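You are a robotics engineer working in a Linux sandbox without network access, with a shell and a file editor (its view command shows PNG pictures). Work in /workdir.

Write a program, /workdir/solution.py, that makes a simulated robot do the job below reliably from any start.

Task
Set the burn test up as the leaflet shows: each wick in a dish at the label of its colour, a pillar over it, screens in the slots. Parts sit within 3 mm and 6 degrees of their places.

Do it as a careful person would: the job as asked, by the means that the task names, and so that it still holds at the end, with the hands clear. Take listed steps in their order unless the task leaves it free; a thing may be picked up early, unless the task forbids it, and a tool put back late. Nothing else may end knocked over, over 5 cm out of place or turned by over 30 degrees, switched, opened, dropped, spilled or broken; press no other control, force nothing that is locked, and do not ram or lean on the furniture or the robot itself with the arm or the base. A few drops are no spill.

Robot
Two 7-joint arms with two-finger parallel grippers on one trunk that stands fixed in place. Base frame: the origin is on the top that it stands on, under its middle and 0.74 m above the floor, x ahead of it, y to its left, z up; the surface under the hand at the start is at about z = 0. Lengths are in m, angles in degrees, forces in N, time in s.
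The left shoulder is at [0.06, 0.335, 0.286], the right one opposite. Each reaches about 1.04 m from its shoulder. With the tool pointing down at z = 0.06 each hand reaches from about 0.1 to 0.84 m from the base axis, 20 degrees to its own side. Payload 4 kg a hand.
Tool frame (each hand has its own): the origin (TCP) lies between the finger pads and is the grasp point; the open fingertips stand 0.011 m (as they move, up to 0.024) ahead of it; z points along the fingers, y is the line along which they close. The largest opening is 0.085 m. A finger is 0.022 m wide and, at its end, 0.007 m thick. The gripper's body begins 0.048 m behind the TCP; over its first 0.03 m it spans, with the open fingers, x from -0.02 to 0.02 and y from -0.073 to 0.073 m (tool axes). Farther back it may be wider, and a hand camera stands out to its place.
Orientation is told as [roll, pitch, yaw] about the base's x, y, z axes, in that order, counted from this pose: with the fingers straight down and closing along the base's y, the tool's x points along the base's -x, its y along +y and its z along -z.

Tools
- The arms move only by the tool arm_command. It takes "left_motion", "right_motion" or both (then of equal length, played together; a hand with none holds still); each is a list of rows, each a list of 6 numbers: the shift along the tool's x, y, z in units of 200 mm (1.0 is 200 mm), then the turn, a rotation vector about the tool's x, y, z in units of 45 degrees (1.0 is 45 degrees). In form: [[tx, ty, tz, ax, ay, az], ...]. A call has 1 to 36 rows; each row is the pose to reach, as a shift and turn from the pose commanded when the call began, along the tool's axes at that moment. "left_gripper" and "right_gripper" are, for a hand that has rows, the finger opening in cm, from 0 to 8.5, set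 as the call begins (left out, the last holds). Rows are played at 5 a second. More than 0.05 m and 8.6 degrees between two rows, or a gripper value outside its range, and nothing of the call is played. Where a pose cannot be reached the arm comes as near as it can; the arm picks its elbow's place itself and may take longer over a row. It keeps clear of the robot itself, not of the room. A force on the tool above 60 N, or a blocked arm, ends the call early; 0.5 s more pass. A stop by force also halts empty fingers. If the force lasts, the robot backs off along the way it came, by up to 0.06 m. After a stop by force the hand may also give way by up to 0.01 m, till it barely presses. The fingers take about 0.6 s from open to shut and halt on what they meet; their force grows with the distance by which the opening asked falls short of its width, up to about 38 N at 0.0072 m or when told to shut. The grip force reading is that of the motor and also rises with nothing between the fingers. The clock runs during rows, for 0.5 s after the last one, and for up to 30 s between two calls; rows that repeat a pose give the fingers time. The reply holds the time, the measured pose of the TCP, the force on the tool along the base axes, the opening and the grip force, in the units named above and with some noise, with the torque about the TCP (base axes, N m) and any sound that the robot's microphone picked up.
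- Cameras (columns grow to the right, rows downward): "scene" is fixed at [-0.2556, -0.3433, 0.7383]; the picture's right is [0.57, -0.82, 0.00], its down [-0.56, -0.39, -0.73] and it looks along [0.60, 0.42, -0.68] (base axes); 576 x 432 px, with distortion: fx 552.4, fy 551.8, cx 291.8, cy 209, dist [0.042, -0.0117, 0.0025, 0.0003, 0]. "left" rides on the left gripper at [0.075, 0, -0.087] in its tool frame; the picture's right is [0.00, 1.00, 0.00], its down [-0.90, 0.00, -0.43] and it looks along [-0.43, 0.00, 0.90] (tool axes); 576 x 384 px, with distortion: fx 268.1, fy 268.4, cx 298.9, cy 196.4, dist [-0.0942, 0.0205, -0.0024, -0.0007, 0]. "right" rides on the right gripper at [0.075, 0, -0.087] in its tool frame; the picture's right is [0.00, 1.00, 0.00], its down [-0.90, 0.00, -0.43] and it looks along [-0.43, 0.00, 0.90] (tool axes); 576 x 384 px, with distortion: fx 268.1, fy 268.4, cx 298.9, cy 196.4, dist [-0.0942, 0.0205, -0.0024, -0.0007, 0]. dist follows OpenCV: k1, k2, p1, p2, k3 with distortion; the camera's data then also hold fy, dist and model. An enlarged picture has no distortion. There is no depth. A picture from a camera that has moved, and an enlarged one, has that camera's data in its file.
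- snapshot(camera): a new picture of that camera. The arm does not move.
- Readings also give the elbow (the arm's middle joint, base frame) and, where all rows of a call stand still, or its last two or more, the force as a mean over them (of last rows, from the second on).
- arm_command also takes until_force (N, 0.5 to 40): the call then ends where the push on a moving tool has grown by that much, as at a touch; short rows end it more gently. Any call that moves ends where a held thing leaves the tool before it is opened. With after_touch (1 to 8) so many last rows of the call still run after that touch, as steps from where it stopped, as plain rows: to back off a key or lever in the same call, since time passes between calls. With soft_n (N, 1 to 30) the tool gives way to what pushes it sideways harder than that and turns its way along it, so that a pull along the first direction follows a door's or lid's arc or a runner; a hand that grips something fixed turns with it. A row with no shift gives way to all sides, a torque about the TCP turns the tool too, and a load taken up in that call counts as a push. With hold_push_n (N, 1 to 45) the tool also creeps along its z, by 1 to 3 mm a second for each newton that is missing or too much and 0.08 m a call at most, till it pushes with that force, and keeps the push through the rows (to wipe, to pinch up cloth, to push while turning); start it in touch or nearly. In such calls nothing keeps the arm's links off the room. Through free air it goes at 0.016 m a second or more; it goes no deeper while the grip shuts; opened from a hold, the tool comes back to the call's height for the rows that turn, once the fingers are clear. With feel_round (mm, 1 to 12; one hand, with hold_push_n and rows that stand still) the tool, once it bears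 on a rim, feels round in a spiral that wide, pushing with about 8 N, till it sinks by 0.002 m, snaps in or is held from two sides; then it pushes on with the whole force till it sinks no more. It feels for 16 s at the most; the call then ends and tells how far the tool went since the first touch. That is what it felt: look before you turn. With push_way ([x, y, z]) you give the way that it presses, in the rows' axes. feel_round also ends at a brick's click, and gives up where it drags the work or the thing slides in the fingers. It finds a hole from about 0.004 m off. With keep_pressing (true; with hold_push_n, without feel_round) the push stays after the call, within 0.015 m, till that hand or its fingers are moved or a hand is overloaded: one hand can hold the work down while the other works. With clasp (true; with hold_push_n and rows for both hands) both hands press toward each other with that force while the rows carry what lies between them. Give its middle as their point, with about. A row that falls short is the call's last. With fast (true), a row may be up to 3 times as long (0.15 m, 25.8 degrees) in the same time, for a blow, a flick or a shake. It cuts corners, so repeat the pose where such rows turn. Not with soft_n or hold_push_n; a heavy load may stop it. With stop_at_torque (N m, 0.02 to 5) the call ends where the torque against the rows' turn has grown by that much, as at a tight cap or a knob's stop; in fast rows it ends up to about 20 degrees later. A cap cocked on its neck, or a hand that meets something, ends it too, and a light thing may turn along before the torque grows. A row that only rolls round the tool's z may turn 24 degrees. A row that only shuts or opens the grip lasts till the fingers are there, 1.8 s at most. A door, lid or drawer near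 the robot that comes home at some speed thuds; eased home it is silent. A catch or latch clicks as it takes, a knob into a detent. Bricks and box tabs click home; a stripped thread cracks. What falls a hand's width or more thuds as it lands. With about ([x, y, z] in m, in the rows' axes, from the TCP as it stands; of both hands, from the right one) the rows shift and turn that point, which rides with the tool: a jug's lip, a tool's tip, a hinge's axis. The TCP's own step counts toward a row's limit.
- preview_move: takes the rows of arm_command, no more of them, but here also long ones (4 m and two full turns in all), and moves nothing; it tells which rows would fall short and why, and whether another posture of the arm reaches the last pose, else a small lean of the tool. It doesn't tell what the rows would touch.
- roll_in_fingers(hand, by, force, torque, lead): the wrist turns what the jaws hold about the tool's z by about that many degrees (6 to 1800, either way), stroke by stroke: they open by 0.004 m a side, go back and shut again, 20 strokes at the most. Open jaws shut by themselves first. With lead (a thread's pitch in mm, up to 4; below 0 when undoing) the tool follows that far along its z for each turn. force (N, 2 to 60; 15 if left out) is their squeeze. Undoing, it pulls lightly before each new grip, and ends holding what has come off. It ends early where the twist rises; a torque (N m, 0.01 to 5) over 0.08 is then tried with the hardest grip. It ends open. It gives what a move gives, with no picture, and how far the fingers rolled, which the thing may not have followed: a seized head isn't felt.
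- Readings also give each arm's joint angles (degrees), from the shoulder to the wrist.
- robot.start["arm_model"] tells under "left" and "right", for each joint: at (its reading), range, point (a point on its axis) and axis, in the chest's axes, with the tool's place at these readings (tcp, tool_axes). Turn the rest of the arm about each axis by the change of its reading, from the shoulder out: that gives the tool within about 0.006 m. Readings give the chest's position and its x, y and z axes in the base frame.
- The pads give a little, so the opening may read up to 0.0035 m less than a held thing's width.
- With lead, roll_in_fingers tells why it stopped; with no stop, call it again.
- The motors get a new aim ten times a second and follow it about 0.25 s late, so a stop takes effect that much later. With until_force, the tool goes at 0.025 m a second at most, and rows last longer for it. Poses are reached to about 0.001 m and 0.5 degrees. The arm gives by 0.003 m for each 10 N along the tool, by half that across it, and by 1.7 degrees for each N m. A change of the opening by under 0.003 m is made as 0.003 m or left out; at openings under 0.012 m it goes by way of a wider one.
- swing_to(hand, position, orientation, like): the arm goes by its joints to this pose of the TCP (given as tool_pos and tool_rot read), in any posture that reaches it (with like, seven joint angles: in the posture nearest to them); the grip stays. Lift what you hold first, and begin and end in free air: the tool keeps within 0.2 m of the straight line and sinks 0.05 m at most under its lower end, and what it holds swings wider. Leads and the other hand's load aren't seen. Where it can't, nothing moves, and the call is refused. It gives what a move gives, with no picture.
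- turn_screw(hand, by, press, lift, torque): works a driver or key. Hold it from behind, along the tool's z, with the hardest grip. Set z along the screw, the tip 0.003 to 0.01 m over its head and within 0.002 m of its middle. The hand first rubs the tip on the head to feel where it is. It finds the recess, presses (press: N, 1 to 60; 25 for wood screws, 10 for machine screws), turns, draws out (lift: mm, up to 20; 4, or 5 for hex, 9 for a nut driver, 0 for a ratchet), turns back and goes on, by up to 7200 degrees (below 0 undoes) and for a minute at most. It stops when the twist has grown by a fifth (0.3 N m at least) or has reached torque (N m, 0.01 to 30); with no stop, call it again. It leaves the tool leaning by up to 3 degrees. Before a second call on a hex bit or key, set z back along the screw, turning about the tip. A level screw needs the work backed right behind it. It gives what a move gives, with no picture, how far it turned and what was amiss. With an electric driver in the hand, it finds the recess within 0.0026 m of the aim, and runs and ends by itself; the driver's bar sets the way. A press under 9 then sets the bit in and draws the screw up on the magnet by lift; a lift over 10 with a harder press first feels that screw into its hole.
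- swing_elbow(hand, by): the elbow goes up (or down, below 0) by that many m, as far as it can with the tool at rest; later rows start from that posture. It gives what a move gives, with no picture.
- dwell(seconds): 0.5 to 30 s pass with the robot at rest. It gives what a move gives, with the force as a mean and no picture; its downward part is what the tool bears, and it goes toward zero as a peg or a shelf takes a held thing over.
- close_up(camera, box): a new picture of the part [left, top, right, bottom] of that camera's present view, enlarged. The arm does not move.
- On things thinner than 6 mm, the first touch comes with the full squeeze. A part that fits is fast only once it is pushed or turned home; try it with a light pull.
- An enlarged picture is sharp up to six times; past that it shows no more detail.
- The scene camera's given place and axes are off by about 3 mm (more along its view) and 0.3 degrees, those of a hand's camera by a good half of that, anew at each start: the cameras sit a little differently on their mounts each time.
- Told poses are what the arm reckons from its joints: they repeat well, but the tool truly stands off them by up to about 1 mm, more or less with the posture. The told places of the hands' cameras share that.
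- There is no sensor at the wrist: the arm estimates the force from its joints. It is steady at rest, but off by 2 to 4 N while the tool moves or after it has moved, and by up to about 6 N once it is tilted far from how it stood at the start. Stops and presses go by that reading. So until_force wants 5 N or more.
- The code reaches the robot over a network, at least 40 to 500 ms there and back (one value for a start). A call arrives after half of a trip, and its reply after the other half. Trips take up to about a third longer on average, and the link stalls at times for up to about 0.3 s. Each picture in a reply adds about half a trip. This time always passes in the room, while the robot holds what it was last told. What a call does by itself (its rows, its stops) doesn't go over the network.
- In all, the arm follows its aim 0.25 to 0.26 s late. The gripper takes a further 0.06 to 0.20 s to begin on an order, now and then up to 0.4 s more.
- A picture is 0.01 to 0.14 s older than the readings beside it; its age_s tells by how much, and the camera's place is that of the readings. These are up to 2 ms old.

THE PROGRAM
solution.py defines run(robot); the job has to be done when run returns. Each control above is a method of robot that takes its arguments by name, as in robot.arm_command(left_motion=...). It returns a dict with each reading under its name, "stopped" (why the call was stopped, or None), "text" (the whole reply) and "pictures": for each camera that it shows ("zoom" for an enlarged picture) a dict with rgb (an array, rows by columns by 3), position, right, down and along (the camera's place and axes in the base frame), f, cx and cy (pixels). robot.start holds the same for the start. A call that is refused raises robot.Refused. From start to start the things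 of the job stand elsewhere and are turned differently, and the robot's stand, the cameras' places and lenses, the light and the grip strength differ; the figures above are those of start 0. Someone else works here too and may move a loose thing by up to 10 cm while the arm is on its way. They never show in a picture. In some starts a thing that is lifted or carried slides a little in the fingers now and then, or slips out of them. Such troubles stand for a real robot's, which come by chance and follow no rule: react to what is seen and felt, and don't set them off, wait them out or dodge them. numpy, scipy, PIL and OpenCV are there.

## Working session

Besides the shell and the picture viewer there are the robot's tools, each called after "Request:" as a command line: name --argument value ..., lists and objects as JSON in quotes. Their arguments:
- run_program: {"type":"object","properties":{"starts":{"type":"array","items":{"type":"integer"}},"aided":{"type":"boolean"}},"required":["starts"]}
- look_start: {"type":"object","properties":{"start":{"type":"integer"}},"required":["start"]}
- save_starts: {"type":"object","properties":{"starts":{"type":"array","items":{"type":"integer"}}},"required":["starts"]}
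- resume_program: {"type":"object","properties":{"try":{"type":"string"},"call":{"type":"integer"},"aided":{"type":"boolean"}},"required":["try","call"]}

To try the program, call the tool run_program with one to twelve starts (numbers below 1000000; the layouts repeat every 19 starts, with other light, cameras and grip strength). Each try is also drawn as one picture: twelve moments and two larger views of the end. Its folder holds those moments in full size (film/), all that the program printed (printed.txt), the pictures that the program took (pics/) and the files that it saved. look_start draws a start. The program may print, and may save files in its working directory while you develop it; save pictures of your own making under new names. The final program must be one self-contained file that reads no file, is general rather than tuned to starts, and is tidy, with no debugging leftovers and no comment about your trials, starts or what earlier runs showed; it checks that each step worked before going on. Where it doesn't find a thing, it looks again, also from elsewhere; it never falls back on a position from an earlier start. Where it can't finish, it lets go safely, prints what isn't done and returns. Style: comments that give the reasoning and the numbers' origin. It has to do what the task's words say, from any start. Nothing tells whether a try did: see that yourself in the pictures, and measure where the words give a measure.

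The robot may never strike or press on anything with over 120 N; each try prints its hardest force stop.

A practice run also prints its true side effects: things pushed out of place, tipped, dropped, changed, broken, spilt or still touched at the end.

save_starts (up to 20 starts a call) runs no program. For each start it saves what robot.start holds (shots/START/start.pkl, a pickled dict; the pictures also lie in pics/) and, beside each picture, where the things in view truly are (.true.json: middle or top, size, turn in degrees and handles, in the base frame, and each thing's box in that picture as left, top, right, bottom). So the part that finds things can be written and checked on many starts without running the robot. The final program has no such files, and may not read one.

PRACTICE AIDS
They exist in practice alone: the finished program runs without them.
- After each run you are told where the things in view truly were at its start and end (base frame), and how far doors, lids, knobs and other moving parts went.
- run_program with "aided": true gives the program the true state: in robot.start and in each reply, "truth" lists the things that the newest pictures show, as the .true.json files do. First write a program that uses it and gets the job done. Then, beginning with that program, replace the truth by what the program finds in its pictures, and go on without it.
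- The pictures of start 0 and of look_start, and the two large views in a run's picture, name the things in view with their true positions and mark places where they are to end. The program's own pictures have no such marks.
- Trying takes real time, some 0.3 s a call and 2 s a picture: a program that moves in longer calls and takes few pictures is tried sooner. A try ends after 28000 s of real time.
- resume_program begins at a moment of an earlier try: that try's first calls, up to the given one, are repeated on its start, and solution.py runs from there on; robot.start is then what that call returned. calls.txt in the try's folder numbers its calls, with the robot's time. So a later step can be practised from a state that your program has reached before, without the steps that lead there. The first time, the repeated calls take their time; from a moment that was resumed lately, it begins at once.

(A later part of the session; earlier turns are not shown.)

```bash
cd /workdir; cat src/a_head.py src/d_room.py
```

```text
"""Sets up the wick burn test: dishes, wicks, pillars and screens go onto the slab in that order.

The hand cameras survey the table, and every part is located by fitting its outline to the
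pictures. For each part a grasp is chosen that the arm can reach, clear of everything else, both
where the part lies and at its place; so lying and leaning parts are stood up on the way. The held
part and the slab are measured in one picture just before the part is set down by touch.

Lengths are in m and angles in degrees. A pose is a 4 x 4 matrix in the base frame. The frame of
a part has its origin in the middle of its foot and its z up its axis.
"""
import itertools
from dataclasses import dataclass

import cv2
import numpy as np
from scipy import ndimage
from scipy.spatial.distance import cdist
from scipy.spatial.transform import Rotation

MM = 1e-3
UP = np.array([0.0, 0.0, 1.0])
HANDS = ("left", "right")

# ---------------------------------------------------------------------------------------------
# The things of the job. Sizes were measured in enlarged pictures, depths by touch.
# ---------------------------------------------------------------------------------------------
# The slab's frame lies on the table under its middle: x along the row of recesses, labels at -y.
SLAB_HALF = np.array([140, 55]) * MM
SLAB_TOP = 24 * MM
RECESS_X, RECESS_Y, RECESS_R = np.array([-100, 0, 100]) * MM, 8 * MM, 27.6 * MM
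LABEL_Y, LABEL_HALF = -39 * MM, np.array([30, 11]) * MM
SLOT_X, SLOT_Y, SLOT_HALF = np.array([-50, 50]) * MM, 4 * MM, np.array([2.1, 40.6]) * MM
BOARD_TOP = 9 * MM

# Half the width (the radius of the round ones) and the height of each kind of part.
HALF = {"dish": 27 * MM, "wick": 10 * MM, "pillar": 19 * MM, "screen": 40 * MM}
HEIGHT = {"dish": 20 * MM, "wick": 68 * MM, "pillar": 52 * MM, "screen": 95 * MM}
# How high its foot stands when it is in its place: the recess is 9 mm deep, the seat for the
# wick's tab lies 4 mm and the dish's floor 7 mm over the dish's foot, and the slot is 15 mm deep.
SEATED = {"dish": 15 * MM, "wick": 19 * MM, "pillar": 22 * MM, "screen": 9 * MM}
DISH_BORE, STEM_R, SCREEN_HALF_THICK = 24 * MM, 1.35 * MM, 1.5 * MM
LYING_WICK_SLOPE = (HALF["wick"] - STEM_R) / HEIGHT["wick"]

# Colours as weights on the logarithms of R, G and B. They sum to zero, so exposure and shade cancel.
HUES = {"red": np.array([1.0, -1.0, 0.0]), "green": np.array([-0.7, 1.0, -0.3]),
        "blue": np.array([-0.8, -0.2, 1.0])}
YELLOW = np.array([-0.5, 1.5, -1.0])
WHITE = np.full(3, 1 / 3)
# A soft lens washes the colour out of a thin stem sooner than its darkness, so both count.
STEM_HUES = {colour: hue - 0.35 * WHITE for colour, hue in HUES.items()}


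@dataclass(eq=False)
class Part:
    kind: str
    pose: np.ndarray
    colour: str = ""

    @property
    def name(self):
        return f"{self.colour} {self.kind}".strip()

    @property
    def middle(self):
        return place(self.pose, UP * HEIGHT[self.kind] / 2)

    @property
    def fallen(self):
        """Whether it is a screen that leans too far to get a finger behind it."""
        return self.kind == "screen" and abs(self.pose[2, 1]) > np.sin(np.radians(20))


# ---------------------------------------------------------------------------------------------
# Geometry
# ---------------------------------------------------------------------------------------------
def unit(v):
    return v / np.maximum(np.linalg.norm(v, axis=-1, keepdims=True), 1e-12)


def pose_of(position=(0, 0, 0), turn=np.eye(3)):
    pose = np.eye(4)
    pose[:3, :3], pose[:3, 3] = turn, position
    return pose


def about(axis, degrees):
    """The rotation matrix for a turn about the x, y or z axis."""
    return Rotation.from_euler(axis, degrees, degrees=True).as_matrix()


def place(pose, points):
    return points @ pose[:3, :3].T + pose[:3, 3]


def inverse(pose):
    return pose_of(-pose[:3, :3].T @ pose[:3, 3], pose[:3, :3].T)


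def shifted(pose, shift):
    return pose_of(pose[:3, 3] + shift, pose[:3, :3])


def twisted(pose, twist, pivot):
    """The pose turned by the rotation vector twist[3:] about pivot, then shifted by twist[:3]."""
    turn = Rotation.from_rotvec(twist[3:]).as_matrix()
    return pose_of(pivot + twist[:3] - turn @ pivot, turn) @ pose


def least_turn(a, b):
    """The smallest rotation that takes direction a to direction b."""
    return Rotation.align_vectors([b], [a])[0].as_matrix()


def angle_between(a, b):
    return np.degrees(np.arccos(np.clip(np.sum(unit(a) * unit(b), axis=-1), -1, 1)))


def tilt_of(pose):
    return angle_between(pose[:3, 2], UP)


def turn_between(a, b):
    """The angle between the orientations of two poses."""
    return np.degrees(Rotation.from_matrix(a[:3, :3].T @ b[:3, :3]).magnitude())


def gap_between(a, b):
    return np.linalg.norm(a - b, axis=-1)


def corners_2d(half):
    return np.array([(-1, -1), (1, -1), (1, 1), (-1, 1)]) * half


def corners(low, high):
    return np.stack(np.meshgrid(*zip(low, high), indexing="ij"), -1).reshape(-1, 3)


# ---------------------------------------------------------------------------------------------
# The hand, as boxes in the tool frame (measured in pictures of the other hand)
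# ---------------------------------------------------------------------------------------------
PAD_HALF = 11 * MM
TOOL_DOWN = np.diag([-1.0, 1.0, -1.0])  # the tool's axes at roll, pitch and yaw 0


def tip_of(gap):
    """How far the fingertips stand ahead of the TCP: they swing on a 57 mm link, which gives the
    stated 11 mm when open and 24 mm when shut."""
    return 24.2 * MM - 57 * MM * (1 - np.sqrt(1 - ((gap / 2 - 6 * MM) / (57 * MM)) ** 2))


def finger_boxes(shut, wide):
    """The room that pads, finger backs, knuckles and links take between two openings."""
    inner, outer, tip, back = shut / 2 / MM, wide / 2 / MM, tip_of(shut) / MM, tip_of(wide) / MM
    boxes = np.array([[[-11, inner, back - 38], [11, outer + 7, tip]],
                      [[-8, inner + 7, back - 44], [8, outer + 13, tip - 6]],
                      [[-14, inner, back - 58], [14, outer + 32, tip - 42]],
                      [[-20, 0, -85], [20, 67, tip - 58]]]) * MM
    mirrored = boxes.copy()
    mirrored[:, :, 1] = -boxes[:, ::-1, 1]
    return np.concatenate([boxes, mirrored])


# Palm, body, cable box, camera and the vision module behind it.
BODY_BOXES = np.array([[[-20, -42, -100], [20, 42, -48]], [[-38, -38, -150], [38, 38, -95]],
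                       [[-56, -14, -125], [-29, 14, -82]], [[30, -15, -135], [100, 15, -82]],
                       [[35, -47, -175], [82, 47, -135]]]) * MM


# ---------------------------------------------------------------------------------------------
# What the arms have to keep off
# ---------------------------------------------------------------------------------------------
BOARD_HALF, RACK_HALF, RACK_TOP = np.array([120, 80]) * MM, np.array([47, 11]) * MM, 27 * MM
WOOD = np.array([0.24, 0.19])  # log R/G and log G/B of the boards, against the table
# The leaflet is a wedge whose face leans back by 0.53 of its height. A wall may be right behind it.
LEAFLET_HALF, LEAFLET_TOP, LEAFLET_DEPTH, LEAFLET_LEAN = 0.21, 0.265, 0.19, 0.53
FAR_LIMIT, RIGHT_LIMIT = 0.6, -0.43  # the survey shows no more of the table than this
LINK_R = 50 * MM


def chain(points, radius, pitch):
    """Spheres [x, y, z, radius] along the lines that join the points."""
    runs = [np.linspace(a, b, int(gap_between(a, b) / pitch) + 2) for a, b in itertools.pairwise(np.array(points))]
    return np.pad(np.vstack(runs), ((0, 0), (0, 1)), constant_values=radius)


# The robot's middle post (foot, bracket, pole), as the hand cameras show it.
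POST = np.vstack([chain([(0, 0, 0), (0, 0, 0.04)], 0.055, 0.02), chain([(-0.1, 0, 0.097), (0.06, 0, 0.097)], 0.035, 0.02),
                  chain([(0, 0, 0.11), (-0.155, 0, 0.75)], 0.025, 0.025)])


def hull(kind):
    """Points all over a part, closer to one another than a finger is wide."""
    half, top = HALF[kind], HEIGHT[kind]
    if kind == "screen":
        return np.vstack([line((-half, 0, z), (half, 0, z), 16) for z in np.linspace(0, top, 8)])[:, :3]
    if kind == "wick":
        return np.vstack([ring(half, 0, 12)[:, :3], np.linspace(0, top, 15)[:, None] * UP])
    return np.vstack([ring(half, z, 24) for z in np.linspace(0, top, 4)])[:, :3]


HULLS = {kind: hull(kind) for kind in HALF}


def spheres_of(part):
    return np.pad(place(part.pose, HULLS[part.kind]), ((0, 0), (0, 1)), constant_values=STEM_R)


def footprint(pose, half):
    """The cells of the plan under a rectangle."""
    cells = place(inverse(pose), cell_point(*np.indices(PLAN_SHAPE), 0))
    return np.all(np.abs(cells[..., :2]) < half, axis=-1)


def grown(mask, distance):
    """A mask widened by a distance; a negative one narrows it."""
    if distance < 0:
        return ~grown(~mask, -distance)
    return cv2.distanceTransform((~mask).astype(np.uint8), cv2.DIST_L2, 5) * CELL <= distance


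class Room:
    """The heights of boards, slab and cloths over the table, the leaflet and the walls."""

    def __init__(self, views, slab, columns):
        self.robot = np.vstack([POST, *columns])
        colours = [balanced(view) for view in views]
        plan = plan_of(views, colours, 0)
        # The leaflet's foot is a long straight step from grey to white; its frame has y toward the robot.
        white = np.clip(plan.mean(axis=2) / 0.25, 0, 1)
        step = np.clip(np.roll(white, -3, axis=0) - np.roll(white, 3, axis=0), 0, 0.6) / 0.6
        feet = bars(step, 0, np.array([LEAFLET_HALF, CELL]), 1, range(60, 121))
        self.leaflet = feet[0] if feet else pose_of((FAR_LIMIT, 0, 0), about("z", 90))
        wood = gap_between(-np.diff(plan_of(views, colours, BOARD_TOP), axis=2), WOOD) < 0.13
        self.boards = np.zeros(PLAN_SHAPE, bool)
        for board in bars(wood, 0, BOARD_HALF, 2, range(0, 180, 3), 0.14):
            self.boards |= footprint(board, BOARD_HALF + CELL)
        # Cloth is what else is coloured and, unlike any part, over 70 mm wide; its corners go with it.
        coloured = (np.ptp(plan, axis=2) > 0.2) & ~self.boards & ~footprint(slab, SLAB_HALF + 10 * MM)
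        for distance in np.array([-4, 4 + 12, -12]) * MM:  # drops the stems of wicks, then closes gaps
            coloured = grown(coloured, distance)
        self.cloth = coloured & grown(grown(coloured, -35 * MM), 90 * MM)
        self.racks = np.zeros(PLAN_SHAPE, bool)
        self.furnish(slab, [])

    def furnish(self, slab, loose):
        """Updates the heights with the slab's place and with what the loose parts tell."""
        for part in loose:
            if part.kind == "pillar":
                self.cloth &= ~footprint(pose_of(part.middle), 45 * MM)
            if part.kind == "screen" and tilt_of(part.pose) < 6:
                self.racks |= footprint(part.pose, RACK_HALF)
        # One picture tells no heights of cloth: it is taken for a heap up to 0.13 m high.
        heap = np.minimum(ndimage.distance_transform_edt(self.cloth) * CELL * 1.2, 0.13)
        self.heights = np.max([heap, self.boards * BOARD_TOP, self.racks * RACK_TOP,
                               footprint(slab, SLAB_HALF + CELL) * SLAB_TOP], axis=0)

    def clearance(self, points):
        """How far points are from all of that; below zero they are inside."""
        along, ahead, height = np.moveaxis(place(inverse(self.leaflet), points), -1, 0)
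        return np.min([height - self.heights[cell_of(points)], ahead + LEAFLET_DEPTH, points[..., 1] - RIGHT_LIMIT,
                       np.max([(ahead + LEAFLET_LEAN * height) / np.hypot(1, LEAFLET_LEAN),
                               np.abs(along) - LEAFLET_HALF, height - LEAFLET_TOP], axis=0)], axis=0)

    def vacant(self, points):
        """Whether points are off the leaflet, which has pictures of parts, and off the robot's stand."""
        along, ahead, _ = np.moveaxis(place(inverse(self.leaflet), points), -1, 0)
        off_robot = np.all([gap_between(points, sphere[:3]) > sphere[3] - 5 * MM for sphere in self.robot], axis=0)
        return ((ahead > 0) | (np.abs(along) > LEAFLET_HALF + 20 * MM)) & off_robot

    def bare(self):
        """The cells without print or folds of cloth, whose lines look like stems."""
        return self.vacant(cell_point(*np.indices(PLAN_SHAPE), 0)) & ~grown(self.cloth, -8 * MM)

    def rested(self, part):
        """The part set square on the ground, if it is as near to that as the survey's error."""
        pose = part.pose
        if tilt_of(pose) < 3 and part.kind != "screen":
            pose = posed(part.kind, part.middle, UP).pose
        if part.fallen and abs(pose[2, 1]) > np.cos(np.radians(6)):
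            turn = least_turn(pose[:3, 1] * np.sign(pose[2, 1]), UP)
            pose = twisted(pose, np.append(np.zeros(3), Rotation.from_matrix(turn).as_rotvec()), part.middle)
        points = place(pose, HULLS[part.kind])
        under = self.heights[cell_of(points)]
        # The points of a stem or a screen lie in its middle; a lying wick rests on its tab as well.
        gap = np.min(points[:, 2] - under) - SCREEN_HALF_THICK * part.fallen
        gap -= STEM_R / 2 * (part.kind == "wick" and tilt_of(pose) > 3)
        flat = np.ptp(under) == 0
        return Part(part.kind, shifted(pose, -gap * UP) if flat and abs(gap) < 4 * MM else pose, part.colour)
```

```bash
cd /workdir; cat src/f_plan.py
```

```text
# ---------------------------------------------------------------------------------------------
# Planning how a part gets to its place
# ---------------------------------------------------------------------------------------------
@dataclass
class Grip:
    """Openings: to go round the part, to hold it, and the part's width. lowest is the height of the
    pads' lowest corner over the part's foot, for a standing and for a lying part."""
    wide: float
    shut: float
    width: float
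    lowest: tuple

    @property
    def boxes(self):
        return hand_boxes(self.width, self.wide)


# 7 mm to each side leaves room for errors; 4 mm under the width squeezes with about 20 N. The pads
# stay 1.5 mm over the slab with a dish and 6 mm over the dish with a pillar. A wick or a screen is
# held by its top 25 to 30 mm; a lying wick nearer to its tab, where the stem is clear of the ground.
GRIPS = {"dish": Grip(68 * MM, 50 * MM, 54 * MM, (10.5 * MM, 10.5 * MM)),
         "wick": Grip(18 * MM, 0, 2.7 * MM, (44 * MM, 23 * MM)),
         "pillar": Grip(52 * MM, 34 * MM, 38 * MM, (26 * MM, 19 * MM)),
         "screen": Grip(18 * MM, 0, 3 * MM, (65 * MM, 65 * MM))}
# A fallen screen is taken by its long edges, a little below its middle: its top stays free.
EDGE_GRIP = Grip(OPEN, 70 * MM, 80 * MM, (25 * MM, 25 * MM))
HOVER = 50 * MM  # this far back along the tool, the camera has the part in the middle of its picture
WITHDRAWN = 120 * MM  # this far back, a level hand rises clear of one that has taken over its screen
SWING_HEIGHTS = (0.16, 0.22, 0.28, 0.34)  # the lowest clears all parts, the highest the leaflet too
# The height of what a part's foot has to pass on its way in: the slab, the dish's rim, the wick's tip.
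ENTRY = {"dish": SLAB_TOP, "wick": SEATED["dish"] + HEIGHT["dish"], "pillar": SEATED["wick"] + HEIGHT["wick"]}
FLOOR = 1 * MM  # kept under the fingertips
# Kept round each box of the hand (pads, finger backs, knuckles, links, twice; the body) and the arm.
BOX_MARGINS, LINK_MARGIN = np.array([0.5, 0.5, 2, 3] * 2 + [6] * len(BODY_BOXES)) * MM, 12 * MM
BOX_GRID = np.array(list(itertools.product((0, 0.5, 1), repeat=3)))
TIPS = [0, 1, 4, 5]


def grip_of(part):
    return EDGE_GRIP if part.fallen else GRIPS[part.kind]


def lies(pose):
    return tilt_of(pose) > 55


def backed(tool, distance=HOVER):
    return shifted(tool, -distance * tool[:3, 2])


def raised(tool, height):
    return shifted(tool, UP * max(height - tool[2, 3], 0))


def spun(part):
    """The poses that look the same, as the part is round or, a screen, alike on both sides and at
    both ends. Those of a round part begin with one that has its y level."""
    if part.kind == "screen":
        end_for_end = [part.pose @ pose_of(UP * HEIGHT["screen"], about("x", 180))] if part.fallen else []
        return [pose @ pose_of(turn=about("z", spin)) for pose in [part.pose, *end_for_end] for spin in (0, 180)]
    first = np.degrees(np.arctan2(part.pose[2, 1], part.pose[2, 0]))
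    return [part.pose @ pose_of(turn=about("z", spin)) for spin in first + np.arange(0, 360, 15)]


def corner_first(target, depth, inset=4 * MM, lean=12):
    """A screen that leans in its plane, with its corner on the camera's side that deep in the slot
    and that far from where it ends up. At 12 degrees the other corner is 17 mm higher."""
    corner = np.array([-HALF["screen"], 0, 0])
    return target @ pose_of(corner + [inset, 0, SLAB_TOP - SEATED["screen"] - depth], about("y", -lean)) @ pose_of(-corner)


def poised(kind, target):
    """A part 5 mm over the first thing that it has to pass on its way to the target."""
    if kind == "screen":
        return corner_first(target, -5 * MM)
    return shifted(target, (ENTRY[kind] + 5 * MM - SEATED[kind]) * UP)


def hand_boxes(shut, wide):
    return np.concatenate([finger_boxes(shut, wide), BODY_BOXES])


def box_points(boxes):
    return boxes[:, :1] + BOX_GRID * np.diff(boxes, axis=1)


def box_distances(boxes, points):
    outside = np.maximum(np.maximum(boxes[:, :1] - points, points - boxes[:, 1:]), 0)
    return np.linalg.norm(outside, axis=2)


def grasp_of(room, part, pose, lean):
    """The tool's pose in the frame of the part, spun to that pose, and what that grasp costs.
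    The fingers close along the part's y, or level across a fallen screen. The tool leans by lean
    about that line, and the part's axis runs through the end of the pads."""
    grip, up = grip_of(part), pose[2, :3]
    tip, turn = tip_of(grip.width), TOOL_DOWN @ about("y", -lean)
    if part.fallen:
        turn = about("z", 90) @ turn
        turn = least_turn(turn[:, 1], turn[:, 1] - (turn[:, 1] @ up) * up) @ turn
    # Leaning by over 60 degrees, or with one finger above the other, the hand would be in the table.
    rise = up - (up @ turn[:, 1]) * turn[:, 1]
    if angle_between(turn[:, 2], -up) > 60 or np.linalg.norm(rise) < 0.9:
        return None, np.inf
    square_end = grip.lowest[int(lies(pose))] + PAD_HALF * (abs(turn[2, 0]) + abs(turn[2, 2]))
    grasp = pose_of(square_end * UP - (tip - PAD_HALF) * turn[:, 2], turn)
    lines = np.arange(0, HEIGHT[part.kind], 0.5 * MM)[None, :, None] * UP
    if part.fallen:
        lines = lines + np.array([-1, 1])[:, None, None] * [HALF["screen"], 0, 0]
        grasp = shifted(grasp, -up * HALF["screen"] * abs(up[0]))  # down to its lower edge
    # Where the ground is in the way, the tool rises in the plane of the pads.
    pads = box_points(grip.boxes[TIPS])
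    grasp = shifted(grasp, rise / (rise @ rise) * max(FLOOR - room.clearance(place(pose @ grasp, pads)).min(), 0))
    # A grip on under 6 mm of the part's length would be a hinge. What is seen up to 1.5 mm beyond
    # fingertips on the ground is still in reach, but unless they get 2.5 mm past a round stem's
    # axis they may squeeze it out.
    across, _, ahead = np.moveaxis(place(inverse(grasp), lines), -1, 0)
    held = (np.abs(across) < PAD_HALF) & (ahead < tip + 1.5 * MM) & (ahead > tip - 38 * MM)
    if held.sum(axis=1).min() * 0.5 * MM < 6 * MM:
        return None, np.inf
    return grasp, 0 if part.fallen else 2 * max(2.5 - (tip - ahead[held].min()) / MM, 0)


def lean_cost(lean):
    return (lean / 60) ** 2 + abs(lean) / 120


@dataclass
class Plan:
    """source and target are the part's poses, spun so that the same grasp fits both."""
    arm: Arm
    part: Part
    goal: Part
    lean: float
    source: np.ndarray
    target: np.ndarray
    grasp: np.ndarray
    cost: float
    carry: list = None
    onward: "Plan" = None  # of the other hand, if it takes the part over at the target

    @property
    def grip(self):
        return grip_of(self.part)


class Space:
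    """The room with all that stands in it, as one arm has to mind it. other holds the spheres of the other arm."""

    def __init__(self, room, arm, other, parts):
        self.room, self.arm, self.parts = room, arm, parts
        self.things = np.vstack([POST, other, *map(spheres_of, parts)])
        self.near_hand = np.vstack([self.things, arm.column()])

    def spare(self, tool, joints, boxes):
        """The least clearance of hand and arm beyond their margins."""
        to_room = self.room.clearance(place(tool, box_points(boxes))).min(axis=1) - BOX_MARGINS
        # Fingertips are meant to come close to the ground.
        to_room[TIPS] = np.where(to_room[TIPS] > 0, 1, to_room[TIPS])
        local = place(inverse(tool), self.near_hand[:, :3])
        near = gap_between(local, -0.08 * UP) < 0.16 + self.near_hand[:, 3]
        to_things = (box_distances(boxes, local[near]) - self.near_hand[near, 3]).min(axis=1, initial=1) - BOX_MARGINS
        links = self.arm.links(joints)[:, :3]
        to_links = min(self.room.clearance(links).min(), (cdist(links, self.things[:, :3]) - self.things[:, 3]).min())
        return min(to_room.min(), to_things.min(), to_links - LINK_R - LINK_MARGIN)

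    def load_spare(self, kind, pose):
        points = place(pose, HULLS[kind])
        return min(self.room.clearance(points).min(), (cdist(points, self.near_hand[:, :3]) - self.near_hand[:, 3]).min())

    def cost(self, tool, boxes):
        """How awkward a pose is: a tight fit weighs most, then joints near their ends, then lean."""
        joints = self.arm.posture(tool)
        spare = -1 if joints is None else self.spare(tool, joints, boxes)
        if spare < 0:
            return np.inf
        strain = np.sum(((2 * joints - JOINT_LOW - JOINT_HIGH) / (JOINT_HIGH - JOINT_LOW)) ** 6)
        return (4 * max(1 - spare / (12 * MM), 0) ** 2 + strain + (abs(joints[2]) + 0.2 * abs(joints[6])) / 180
                + lean_cost(angle_between(tool[:3, 2], -UP)))

    def trace(self, joints, goals, boxes):
        """The joints after rows through these poses, or None if there is no free way to their end."""
        if joints is None:
            return None
        for pose in split(self.arm.forward(joints)[0], goals, 0.015, 8):
            joints = self.arm.toward(joints, pose)
            if not self.arm.allows(joints) or self.spare(pose, joints, boxes) < 0:
                return None
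        return joints

    def carry(self, plan, height):
        """Poses that lift the part to that height and take it, level, over its target, or None.
        They follow an even turn of all joints, which keeps them inside their ranges."""
        def levelled(tool):
            return shifted(tool, UP * (height - place(tool @ inverse(plan.grasp), HULLS[plan.part.kind])[:, 2].min()))

        ends = [self.arm.posture(levelled(pose @ plan.grasp)) for pose in (plan.source, plan.target)]
        if any(joints is None for joints in ends):
            return None
        count = int(np.abs(ends[1] - ends[0]).max() / 4) + 2
        poses = [levelled(self.arm.forward(joints)[0]) for joints in np.linspace(*ends, count)]
        # 16 mm allows for a part that has slid down or turned a little in the fingers.
        way = split(poses[0] @ inverse(plan.grasp), poses @ inverse(plan.grasp), 10 * MM, 6)
        free = all(self.load_spare(plan.part.kind, pose) > 16 * MM for pose in reversed(way))
        return poses if free else None

    def route(self, goal):
        """How the open hand gets to a pose: it rises to start, swings to end with the joints like,
        and comes down. Returns these three for the lowest way that is free, or None."""
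        arm, boxes, shares = self.arm, hand_boxes(OPEN, OPEN), np.linspace(0, 1, 21)[1:]
        for first, second in sorted(itertools.product(SWING_HEIGHTS, repeat=2), key=sum):
            start, end = raised(arm.aim, first), raised(goal, second)
            like, risen = arm.posture(end), arm.joints
            if like is None or self.trace(like, [goal], boxes) is None:
                continue
            for pose in split(arm.tool, [start], 0.03, 10):
                risen = arm.toward(risen, pose)
            # A swing turns all joints evenly, but only roughly so: midway it gets 15 mm more room.
            if all(self.spare(arm.forward(joints)[0], joints, boxes) > 60 * MM * share * (1 - share)
                   for share, joints in zip(shares, risen + shares[:, None] * (like - risen))):
                return start, end, like
        return None

    def rehearse(self, plan):
        """Whether the whole move is free; it takes the lowest way, as what slips then falls least."""
        kind, pick, put = plan.part.kind, plan.source @ plan.grasp, plan.target @ plan.grasp
        boxes, opened = plan.grip.boxes, hand_boxes(plan.grip.wide, OPEN)
        first = self.arm.posture(raised(backed(pick), SWING_HEIGHTS[0]))
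        holding = self.trace(self.trace(first, [backed(pick)], opened), [pick], boxes)
        for height in np.array([45, 60, 80, 105, 130, 160, 200]) * MM if holding is not None else []:
            plan.carry = self.carry(plan, height)
            if plan.carry:
                left = self.trace(holding, [*plan.carry, poised(kind, plan.target) @ plan.grasp, put, backed(put)], boxes)
                if self.trace(left, [raised(backed(put), SWING_HEIGHTS[0])], opened) is not None:
                    return self.route(backed(pick)) is not None
        return False


def best_plan(spaces, parts, goals):
    """The least awkward way to take one of the parts to a goal of its colour, or None.
    spaces(part) gives each arm's Space without that part."""
    def least_cost(option):
        part, lean = option
        return lean_cost(abs(lean) - tilt_of(part.pose)) + min(lean_cost(abs(lean) - tilt_of(goal.pose)) for goal in goals)

    def cheapest(options):
        return sorted(options, key=lambda option: option[0])[:3]

    best, best_cost = None, np.inf
    for part, lean in sorted(itertools.product(parts, range(-170, 181, 10)), key=least_cost):
        # Joints and clearances always add 0.3 or more to what the lean costs.
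        if least_cost((part, lean)) + 0.3 >= best_cost:
            break
        # Leaning the other way, the shut fingers would hide a thin part's foot from the camera.
        if lean < 0 and part.kind in ("wick", "screen") and not (part.fallen or lies(goals[0].pose)):
            continue
        boxes = grip_of(part).boxes
        for space in spaces(part):
            grasps = [(source, *grasp_of(space.room, part, source, lean)) for source in spun(part)]
            picks = cheapest((cost + space.cost(source @ grasp, boxes), source, grasp)
                             for source, grasp, cost in grasps if grasp is not None)
            if not picks or picks[0][0] + 0.3 >= best_cost:
                continue
            puts = cheapest((space.cost(target @ picks[0][2], boxes), goal, target)
                            for goal in goals if goal.colour == part.colour for target in spun(goal))
            for (pick_cost, source, grasp), (put_cost, goal, target) in itertools.product(picks, puts):
                plan = Plan(space.arm, part, goal, lean, source, target, grasp, pick_cost + put_cost)
                if plan.cost < best_cost and space.rehearse(plan):
                    best, best_cost = plan, plan.cost
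    return best


def free_spots(space):
    """Up to five points with the most free ground round them."""
    heights = space.room.heights
    cells = cell_point(*np.indices(PLAN_SHAPE), heights)
    taken = (heights > BOARD_TOP) | (space.room.clearance(cells + 5 * MM * UP) < 0)
    taken[cell_of(space.near_hand[space.near_hand[:, 2] < 0.15])] = True
    flat = ~grown(heights != ndimage.maximum_filter(heights, 3), 50 * MM)
    # Both arms reach well to between 0.25 and 0.5 m from the robot's middle.
    handy = flat & (cells[..., 0] > 0.15) & (np.abs(np.linalg.norm(cells[..., :2], axis=-1) - 0.38) < 0.13)
    free = ndimage.distance_transform_edt(~taken) * CELL * handy
    for _ in range(5):
        spot = cells[np.unravel_index(np.argmax(free), PLAN_SHAPE)]
        if free.max() < 50 * MM:
            return
        free[gap_between(cells, spot) < 0.12] = 0
        yield spot


def stations(space, part):
    """For each free spot, the poses in which a round part could be put by there, upright or lying."""
    slope = LYING_WICK_SLOPE if part.kind == "wick" else 0
    axes = [UP, *unit(about("z", np.arange(0, 360, 45))[:, :, 0] - slope * UP)]
    for spot in free_spots(space):
        poses = [pose_of(spot, least_turn(UP, axis)) for axis in axes]
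        poses = [shifted(pose, UP * (spot[2] - place(pose, HULLS[part.kind])[:, 2].min())) for pose in poses]
        yield [space.room.rested(Part(part.kind, pose, part.colour)) for pose in poses]


def just_over(station):
    """The goal for a station: 1 mm higher, so that fingers which reach down to the ground at the
    source have room there too. The last bit is felt."""
    return Part(station.kind, shifted(station.pose, MM * UP), station.colour)


def roundabout_plan(spaces, part, goals):
    """A first move to a station from which the part can go to a goal, at once or else by way of a
    second station; or None."""
    if not best_plan(spaces, [part], [part]):
        return None  # it can't even be lifted
    around = spaces(part)
    spots = list(stations(around[0], part))
    handy = []
    for _ in range(2):
        for choices in spots:
            onward = [best_plan(lambda _: around, [station], goals) for station in choices if station not in handy]
            for second in sorted(filter(None, onward), key=lambda plan: plan.cost):
                first = best_plan(spaces, [part], [just_over(second.part)])
                if first:
                    return first
                handy.append(second.part)
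        if not handy:
            break
        goals = [just_over(station) for station in handy]
    return None


def relay_plan(spaces, part, goals):
    """Held upright by its edges, a fallen screen has the hand level, and there is no room for that
    at the slab. So one hand holds it up over free ground and the other takes it over by its faces."""
    around = spaces(part)
    for height, spot, (giver, taker) in itertools.product((0.06, 0.13), free_spots(around[0]), (around, around[::-1])):
        choices = [Part(part.kind, pose_of(spot + height * UP, about("z", heading))) for heading in range(0, 180, 30)]
        first = best_plan(lambda _: [giver], [part], choices)
        second = first and best_plan(lambda _: [taker], [first.goal], goals)
        if second:
            holding = first.target @ first.grasp
            beside = Space(taker.room, taker.arm, giver.arm.spheres(holding), taker.parts)
            if beside.route(second.source @ second.grasp) and giver.cost(backed(holding, WITHDRAWN), EDGE_GRIP.boxes) < np.inf:
                first.onward = second
                return first
    return None


def aside_plan(spaces, part):
    """A move to any station, or None."""
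    plans = (best_plan(spaces, [part], [just_over(station) for station in choices]) for choices in stations(spaces(part)[0], part))
    return next(filter(None, plans), None)


def next_plan(spaces, parts, goals):
    """A lying part needs more room at its place, so it goes before its neighbours if it can."""
    relays = (relay_plan(spaces, part, goals) for part in parts if part.fallen)
    plan = next(filter(None, relays), None)
    for lying in (True, False):
        group = [part for part in parts if lies(part.pose) == lying and not part.fallen]
        detours = (roundabout_plan(spaces, part, goals) for part in group if part.kind != "screen")
        plan = plan or best_plan(spaces, group, goals) or next(filter(None, detours), None)
    return plan
```

```bash
cd /workdir; cat src/g_job.py
```

```text
# ---------------------------------------------------------------------------------------------
# The job
# ---------------------------------------------------------------------------------------------
# Where the hands take their survey pictures, above all things.
SURVEY_HEIGHT = 0.32
SWEEPS = {"left": [(0.44, 0.48), (0.44, 0.30), (0.33, 0.26), (0.22, 0.30), (0.22, 0.48), (0.33, 0.52)],
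          "right": [(0.44, -0.16), (0.44, 0.02), (0.33, 0.08), (0.22, 0.04), (0.22, -0.14), (0.33, -0.18)]}
TOUCH = 7  # N; the force reading is off by up to 4 N while the arm moves
# How far short of its seat a part may be let go. A dish has only 0.6 mm of play, but one that rests
# on the recess's rim, 9 mm up, tips in when it is free. A wick that misses its seat stays 3 mm up,
# a screen that misses its slot 15 mm.
SHORT = {"dish": 10 * MM, "wick": 1.3 * MM, "pillar": 3.5 * MM, "screen": 10 * MM}
# Where the tries to seat a part aim: picture and arm together are off by up to about 1.5 mm.
AIMS = np.array([(0, 0, 0), (0.5, 0.6, 0), (-0.5, -0.6, 0), (-1, 0.6, 0), (1, -0.6, 0), (0, 1.3, 0), (0, -1.3, 0)]) * MM
# The seats themselves keep a part within the task's 3 mm and 6 degrees: the loosest, a slot, lets a
# screen lean by 3.6 degrees, which moves its middle by 2.4 mm, and the pictures add up to 1.5 mm.
# A part that has missed its seat stands over 3 mm too high or leans by 6 degrees or more.
MOST_ASIDE, MOST_UP, MOST_TILT = 4 * MM, 3 * MM, 5
MOST_TROUBLES, MOST_MOVES = 14, 35


def box_round(part, margin):
    points = HULLS[part.kind]
    return place(part.pose, corners(points.min(axis=0) - margin, points.max(axis=0) + margin))


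def sits(part, goal):
    """Whether a part is at its place; a screen may face either way."""
    off = part.middle - goal.middle
    turned = angle_between(part.pose[:3, 0], goal.pose[:3, 0]) if part.kind == "screen" else 0
    return (part.name == goal.name and np.hypot(*off[:2]) < MOST_ASIDE and abs(off[2]) < MOST_UP
            and max(tilt_of(part.pose), min(turned, 180 - turned)) < MOST_TILT)


class Job:
    def __init__(self, robot):
        self.robot, self.arms = robot, [Arm(robot, hand) for hand in HANDS]
        self.room, self.slabs, self.outline = None, {}, None
        # Seats are parts in the slab's frame, in the order of the leaflet.
        self.seats, self.filled, self.loose = [], set(), []
        self.misses = []  # where a part was looked or reached for in vain
        self.surveys = self.moves = 0

    # What is known
    def on_slab(self, seat, slab=None):
        return Part(seat.kind, (self.slabs["left"] if slab is None else slab) @ seat.pose, seat.colour)

    def open_seats(self, kind=None):
        return [seat for seat in self.seats if seat not in self.filled and kind in (None, seat.kind)]

    def space(self, arm, without=None, other_at=None):
        """The room for an arm, with the other hand at that pose or else parked."""
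        parts = [part for part in self.loose if part is not without] + [self.on_slab(seat) for seat in self.filled]
        other = self.other(arm)
        return Space(self.room, arm, other.spheres(other.park if other_at is None else other_at), parts)

    def spaces(self, without):
        return [self.space(arm, without) for arm in self.arms]

    def other(self, arm):
        return self.arms[arm is self.arms[0]]

    def travel(self, arm, goal):
        """Takes an open hand to a pose."""
        route = self.space(arm, other_at=self.other(arm).tool).route(goal)
        if not route:
            raise Trouble(f"the {arm.hand} arm finds no free way")
        start, end, like = route
        if start[2, 3] > arm.aim[2, 3]:
            arm.move([start])
        arm.swing(end, like)
        if end[2, 3] > goal[2, 3]:
            arm.move([goal])

    def make_way_for(self, arm):
        other = self.other(arm)
        if not other.parked:
            self.travel(other, other.park)

    # Looking
    def sweep(self, arm):
        """Wide pictures of the arm's half of the table; each new survey looks from other sides."""
        heading, views = (0, 40, -40)[self.surveys % 3], []
        poses = [upright_tool((x, y, SURVEY_HEIGHT), heading) for x, y in SWEEPS[arm.hand]]
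        arm.follow([raised(arm.aim, SURVEY_HEIGHT)], **{f"{arm.hand}_gripper": 100 * OPEN})
        arm.swing(poses[0], arm.posture(poses[0]))
        for pose in poses:
            arm.follow([pose])
            views.append(arm.look())
        arm.follow([arm.park])
        return views

    def circle(self, arm, point):
        """Takes the hand to three sides of a point, above all parts. Yields a wide picture from each."""
        for heading in (80, 0, -80):
            pose = upright_tool((*point[:2], SWING_HEIGHTS[0]), heading)
            if self.space(arm).route(pose):
                self.make_way_for(arm)
                self.travel(arm, pose)
                yield arm.look()

    def survey(self):
        """Finds the slab and the loose parts, and looks whether the others are still in their places."""
        views = [view for arm in sorted(self.arms, key=lambda arm: arm.parked) for view in self.sweep(arm)]
        self.surveys += 1
        self.locate_slab(views)
        self.gather(views)
        for seat in self.open_seats():
            for part in [part for part in self.loose if sits(part, self.on_slab(seat))]:
                self.loose.remove(part)
                self.filled.add(seat)
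                if seat.kind == "pillar":  # only the dish and the wick that it hides can hold it there
                    self.filled.update(other for other in self.seats if other.pose[0, 3] == seat.pose[0, 3])
        if self.filled and not self.inspect(self.exposed()):
            self.gather(views)
        for part in list(self.loose):
            if may_be_reversed(part) and lies(part.pose):
                self.tell_ends(part)

    def locate_slab(self, views):
        """Finds the slab, reads its labels, and calibrates each hand's camera on it."""
        found = find_slab(views)
        if not found:
            raise Trouble("the slab is not in sight")
        slab, labels = found
        if not self.seats:
            self.room, self.outline = Room(views, slab, map(Arm.column, self.arms)), slab_outline(labels)
            self.seats = [Part(kind, pose_of((x, RECESS_Y, SEATED[kind])), colour if kind == "wick" else "")
                          for kind in ("dish", "wick", "pillar") for x, colour in zip(RECESS_X, labels)]
            self.seats += [Part("screen", pose_of((x, SLOT_Y, SEATED["screen"]), about("z", 90))) for x in SLOT_X]
        ends = np.outer([-1, 1], [SLAB_HALF[0], 0, 0])
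        if not self.slabs or gap_between(place(slab, ends), place(self.slabs["left"], ends)).max() > 4 * MM:
            self.slabs = dict.fromkeys(HANDS, slab)
            for arm in self.arms:
                own = [view for view in views if view.hand == arm.hand] + list(self.circle(arm, slab[:3, 3]))
                self.slabs[arm.hand] = calibrate(own, self.outline, slab)

    def gather(self, views):
        """Finds a loose part for each open seat. What was twice sought in vain at its spot comes last."""
        def doubts(part):
            return sum(gap_between(miss, part.middle) < 20 * MM for miss in self.misses) // 2

        def chosen(found, seats):
            wanted, parts = [seat.colour for seat in seats], []
            for part in sorted(found, key=doubts):
                known = [other for other in placed + parts if other.kind == part.kind and other.colour == part.colour]
                if part.colour in wanted and all(gap_between(other.middle, part.middle) > 15 * MM for other in known):
                    wanted.remove(part.colour)
                    parts.append(part)
            return parts

        self.loose, placed = [], [self.on_slab(seat) for seat in self.filled]
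        for kind in HALF:
            seats = self.open_seats(kind)
            found = find_parts(kind, views, self.room) if seats else []
            parts = chosen(found, seats)
            if len(parts) < len(seats) or any(map(doubts, parts)):
                parts = chosen(found + find_strays(kind, views, self.room), seats)
            self.loose += parts
        self.room.furnish(self.slabs["left"], self.loose)
        self.loose = [self.room.rested(part) for part in self.loose]

    def tell_ends(self, part):
        """Looks at one end of a lying pillar or dish from about 45 degrees, to see which end it is."""
        heading = np.degrees(np.arctan2(part.pose[1, 2], part.pose[0, 2]))
        poses = [upright_tool(part.middle + about("z", way) @ [0.14, 0, 0.12], way)
                 for way in heading + np.array([0, 30, -30, 180, 150, 210])]
        for space, pose in sorted(itertools.product(map(self.space, self.arms), poses),
                                  key=lambda option: option[0].cost(option[1], hand_boxes(OPEN, OPEN))):
            if space.route(pose):
                self.make_way_for(space.arm)
                self.travel(space.arm, pose)
                part.pose = self.sighted(part, space.arm.look(box_round(part, 8 * MM))).pose
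                return

    def slab_in(self, views, hidden_by=()):
        """The slab as one hand sees it just now. Only its part in the pictures is exact."""
        known = self.slabs[views[0].hand]
        slab, edges = fit(self.outline, known, views, (1.5, 1.5, 0.3, 0, 0, 0.3), known[:3, 3], hidden_by=hidden_by)
        if score_of(edges) < 0.3:
            raise Trouble("the slab is not where it was")
        return slab

    def sighted(self, part, view):
        """The part as a close picture shows it. What rests flat has a known height and tilt."""
        flat = tilt_of(part.pose) < 1 or lies(part.pose)
        seen, score = refit(part, [view], (3, 3, 0.7, 0.7, 0.7, 2) if flat else (3, 3, 2, 2, 2, 2))
        if score < SEEN_FREE:
            seen, score = refit(seen, [view], (6, 6, 3, 3, 3, 5))
        if score < SEEN_FREE:
            self.misses.append(part.middle)
            raise Trouble(f"the {part.name} is not where it was")
        return right_way_round(seen, view) if may_be_reversed(seen) else seen

    def exposed(self):
        """The filled seats but for those whose dish or wick a pillar hides, and holds."""
        pillars = [part for part in self.loose + [self.on_slab(seat) for seat in self.filled] if part.kind == "pillar"]
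        return [seat for seat in self.seats if seat in self.filled and not (seat.kind in ("dish", "wick") and any(
            gap_between(self.on_slab(seat).middle[:2], pillar.middle[:2]) < 10 * MM for pillar in pillars))]

    def close_look(self, arm, seat):
        """A picture of a seat's part, without what the parts on the camera's side of it hide."""
        view = arm.look(box_round(self.on_slab(seat), 8 * MM))
        eye = place(inverse(self.slabs["left"]), view.camera[:3, 3])
        for other in self.filled:
            if (other.pose[0, 3] - seat.pose[0, 3]) * (eye[0] - other.pose[0, 3]) > 0:
                view.cover(view.clear, box_round(self.on_slab(other), 4 * MM))
        return view

    def inspect(self, seats, first=None):
        """Looks at filled seats from several sides, as one picture hardly shows a lean toward the
        camera. A part that is askew becomes loose again. Returns whether none is missing."""
        middle = np.mean([self.on_slab(seat).middle for seat in seats], axis=0)
        # An arm reaches best at about 0.4 m from its shoulder.
        for arm in sorted(self.arms, key=lambda arm: (arm is not first, abs(gap_between(arm.model_points[0], middle) - 0.4))):
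            shots = [[wide] + [self.close_look(arm, seat) for seat in seats] for wide in self.circle(arm, middle)]
            if len(shots) >= 2:
                break
        else:
            raise Trouble("there is no free way to look at the slab")
        wides, *closes = zip(*shots)
        slab, all_there = self.slab_in(wides), True
        for seat, views in zip(seats, closes):
            goal = self.on_slab(seat, slab)
            pose, edges = fit(outline_of(goal), goal.pose, views, (2, 2, 2, 5, 5, 1), goal.pose[:3, 3])
            seen, there = Part(goal.kind, pose, goal.colour), bool(score_of(edges) > SEEN_PARTLY)
            if there and seat.kind == "pillar":
                seen = right_way_round(seen, views[0])
            if not (there and sits(seen, goal)):
                print(f"A {seat.name} is {'askew' if there else 'not at its place'}.")
                self.filled.remove(seat)
                self.loose += [seen] * there
                all_there &= there
        return all_there

    # Handling
    def take(self, plan, seen):
        """Grips the part where it has just been seen."""
        arm, grip = plan.arm, plan.grip
        plan.source = seen.pose @ inverse(plan.part.pose) @ plan.source
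        grasp, _ = grasp_of(self.room, plan.part, plan.source, plan.lean)
        plan.grasp = plan.grasp if grasp is None else grasp
        pick = plan.source @ plan.grasp
        arm.move([backed(pick)], **{f"{arm.hand}_gripper": 100 * grip.wide})
        if plan.part.fallen or lies(seen.pose) and seen.kind == "wick":
            # It may lie only 3 mm high, and the arm's height is only good to 1 mm: feel the ground.
            # Then rise by 0.5 mm, and by as much as the fingertips advance when they close.
            advance = tip_of(grip.width) - tip_of(grip.wide)
            arm.move([shifted(pick, 2 * MM * UP)], step=0.005, until_force=TOUCH + 3)
            arm.follow([shifted(pick, -(4 * MM + advance) * UP)], step=0.6 * MM, until_force=TOUCH)
            arm.move([shifted(arm.aim, (0.5 * MM + advance) * UP)])
        else:
            arm.move([pick], step=0.005, until_force=TOUCH + 3)
        plan.grasp = inverse(plan.source) @ arm.tool
        arm.grip(grip.shut)
        if not self.holds(plan):
            self.misses.append(seen.middle)
            raise Trouble(f"the fingers missed the {seen.name}")

    @staticmethod
    def holds(plan):
        """Empty fingers reach the opening asked; the pads give by up to 3.5 mm."""
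        return plan.grip.shut + 1.2 * MM < plan.arm.gap < plan.grip.width + 2.5 * MM

    def measure(self, plan, target):
        """Updates the grasp from a picture of the held part over its seat, and returns the target
        as that picture shows it."""
        arm = plan.arm
        held = Part(plan.part.kind, arm.tool @ inverse(plan.grasp), plan.part.colour)
        view = arm.look(np.vstack([box_round(held, 5 * MM), target[:3, 3] + corners((-0.05, -0.05, 0.01), (0.05, 0.05, 0.01))]))
        held.pose = view.tool @ inverse(plan.grasp)
        held, score = in_fingers(held, view)
        if not self.holds(plan) or score < SEEN_PARTLY:
            raise Trouble(f"the {held.name} is not in the fingers as it was")
        plan.grasp = inverse(held.pose) @ view.tool
        slab = self.slab_in([view], [place(held.pose, HULLS[held.kind])])
        return slab @ inverse(self.slabs["left"]) @ plan.target

    def lower(self, plan, target):
        """Lets the part down by touch, to 2 mm past the target. Returns how high it stays over that."""
        arm = plan.arm
        way = (arm.tool @ inverse(plan.grasp))[2, 3] - target[2, 3] + 2 * MM
        arm.follow([shifted(arm.aim, -way * UP)], step=max(way / 35, 1.5 * MM), until_force=TOUCH)
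        return (arm.tool @ inverse(plan.grasp))[2, 3] - target[2, 3]

    def hook_in(self, plan, target):
        """The slot has no chamfer and less play than the arm strays by. So one corner goes in first,
        6 mm deep. It is slid 1.5 mm further than the slot's end lets it (about 4 N), and the screen is
        stood up about it, guided by the walls. Returns whether all that went freely."""
        if self.lower(plan, corner_first(target, 4 * MM)) > 0.5 * MM:
            return False
        way = [corner_first(target, 6 * MM, -2 * MM, lean) for lean in (12, 9, 6, 3, 0)]
        return not plan.arm.follow(way @ plan.grasp, step=2 * MM, until_force=2 * TOUCH)

    def seat(self, plan):
        """Brings the held part from over its seat into it. Each new try aims a little to one side."""
        arm, kind, target = plan.arm, plan.part.kind, plan.target
        for aim in AIMS:
            for _ in range(2):
                target = self.measure(plan, target) @ pose_of(aim)
                arm.move([poised(kind, target) @ plan.grasp], until_force=2 * TOUCH)
            if (kind != "screen" or self.hook_in(plan, target)) and self.lower(plan, target) < SHORT[kind]:
                return
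            arm.move([raised(arm.aim, (poised(kind, target) @ plan.grasp)[2, 3] + 5 * MM)])
        raise Trouble(f"the {plan.part.name} does not go in")

    def put_back(self, plan):
        """Takes a held part back along its way and sets it down where it came from, or below that."""
        arm = plan.arm
        self.make_way_for(arm)
        nearest = np.argmin([gap_between(pose[:2, 3], arm.tool[:2, 3]) for pose in plan.carry])
        arm.follow([*plan.carry[nearest::-1], shifted(plan.source, 20 * MM * UP) @ plan.grasp], until_force=TOUCH + 8)
        over_ground = self.room.clearance(place(plan.source, HULLS[plan.part.kind])).min()
        self.lower(plan, shifted(plan.source, -max(over_ground, 0) * UP))

    def release(self, plan, back=HOVER):
        """Opens at rest, draws back along the fingers, and opens wide to clear the camera's view."""
        plan.arm.grip(plan.grip.wide)
        plan.arm.follow([backed(plan.arm.aim, back)], step=0.015)
        plan.arm.grip(OPEN)

    def transfer(self, plan, seats, giver=None):
        """Takes a part from where it lies, or from the hand that follows the plan giver, to its goal:
        one of the seats, a station or the other hand. Then looks how it ended up."""
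        arm, seat = plan.arm, seats.get(plan.goal)
        if not giver:
            self.make_way_for(arm)
        self.travel(arm, backed(plan.source @ plan.grasp))
        seen = self.sighted(plan.part, arm.look(box_round(plan.part, 8 * MM)))
        if angle_between(seen.pose[:3, 2], plan.part.pose[:3, 2]) > 15:
            if giver:
                raise Trouble("the screen has turned in the fingers")
            plan.part.pose = seen.pose  # the next step plans anew
            return
        try:
            self.take(plan, seen)
            if giver:
                self.release(giver, WITHDRAWN)
                self.make_way_for(arm)
            arm.move(plan.carry, step=0.025, turn=6)
            if plan.onward:
                arm.move([plan.target @ plan.grasp])
                self.loose[self.loose.index(plan.part)] = plan.goal
                self.transfer(plan.onward, seats, plan)
                return
            if seat:
                self.seat(plan)
            else:
                arm.move([shifted(plan.target, 12 * MM * UP) @ plan.grasp])
                self.lower(plan, plan.target)
        except (Trouble, self.robot.Refused):
            if self.holds(plan):
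                self.put_back(plan)
            if arm.gap < OPEN - 2 * MM:
                self.release(plan)
            raise
        self.release(plan)
        self.loose.remove(plan.part)
        if seat:
            self.filled.add(seat)
            if not self.inspect([seat], arm):
                raise Trouble(f"the {seat.name} is lost")
        else:
            put = Part(plan.goal.kind, plan.target, plan.goal.colour)
            self.loose.append(self.room.rested(self.sighted(put, arm.look(box_round(put, 15 * MM)))))

    def step(self):
        """Moves one part of the kind that is due. What has fallen on the slab and may hide or pin
        a part that comes before it is cleared away first."""
        kind = self.open_seats()[0].kind
        for part in self.loose:
            if np.all(np.abs(place(inverse(self.slabs["left"]), part.middle)[:2]) < SLAB_HALF):
                if part.fallen:
                    kind = part.kind
                elif part.kind == "pillar" or part.kind == "wick" and kind == "dish":
                    plan = aside_plan(self.spaces, part)
                    if plan:
                        self.transfer(plan, {})
                        return self.survey()
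        seats = {self.on_slab(seat): seat for seat in self.open_seats(kind)}
        parts = [part for part in self.loose if part.kind == kind]
        if not parts:
            raise Trouble(f"a {self.open_seats(kind)[0].name} is not in sight")
        plan = next_plan(self.spaces, parts, list(seats))
        if not plan:
            self.misses += [part.middle for part in parts]
            raise Trouble(f"there is no free way to move a {kind}")
        return self.transfer(plan, seats)

    def work(self):
        self.survey()
        while self.open_seats() and self.moves < MOST_MOVES:
            self.moves += 1
            self.step()
            if not self.open_seats():
                self.inspect(self.exposed())


def run(robot):
    job = Job(robot)
    for _ in range(MOST_TROUBLES):
        try:
            job.work()
            break
        except (Trouble, robot.Refused) as trouble:
            print(f"Trouble: {trouble}")
    for arm in job.arms:
        arm.follow([raised(arm.aim, SURVEY_HEIGHT)])
    if job.seats and not job.open_seats():
        print("The burn test is set up.")
    else:
        print("Not done:", ", ".join(seat.name for seat in job.open_seats()) or "all of it")
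```

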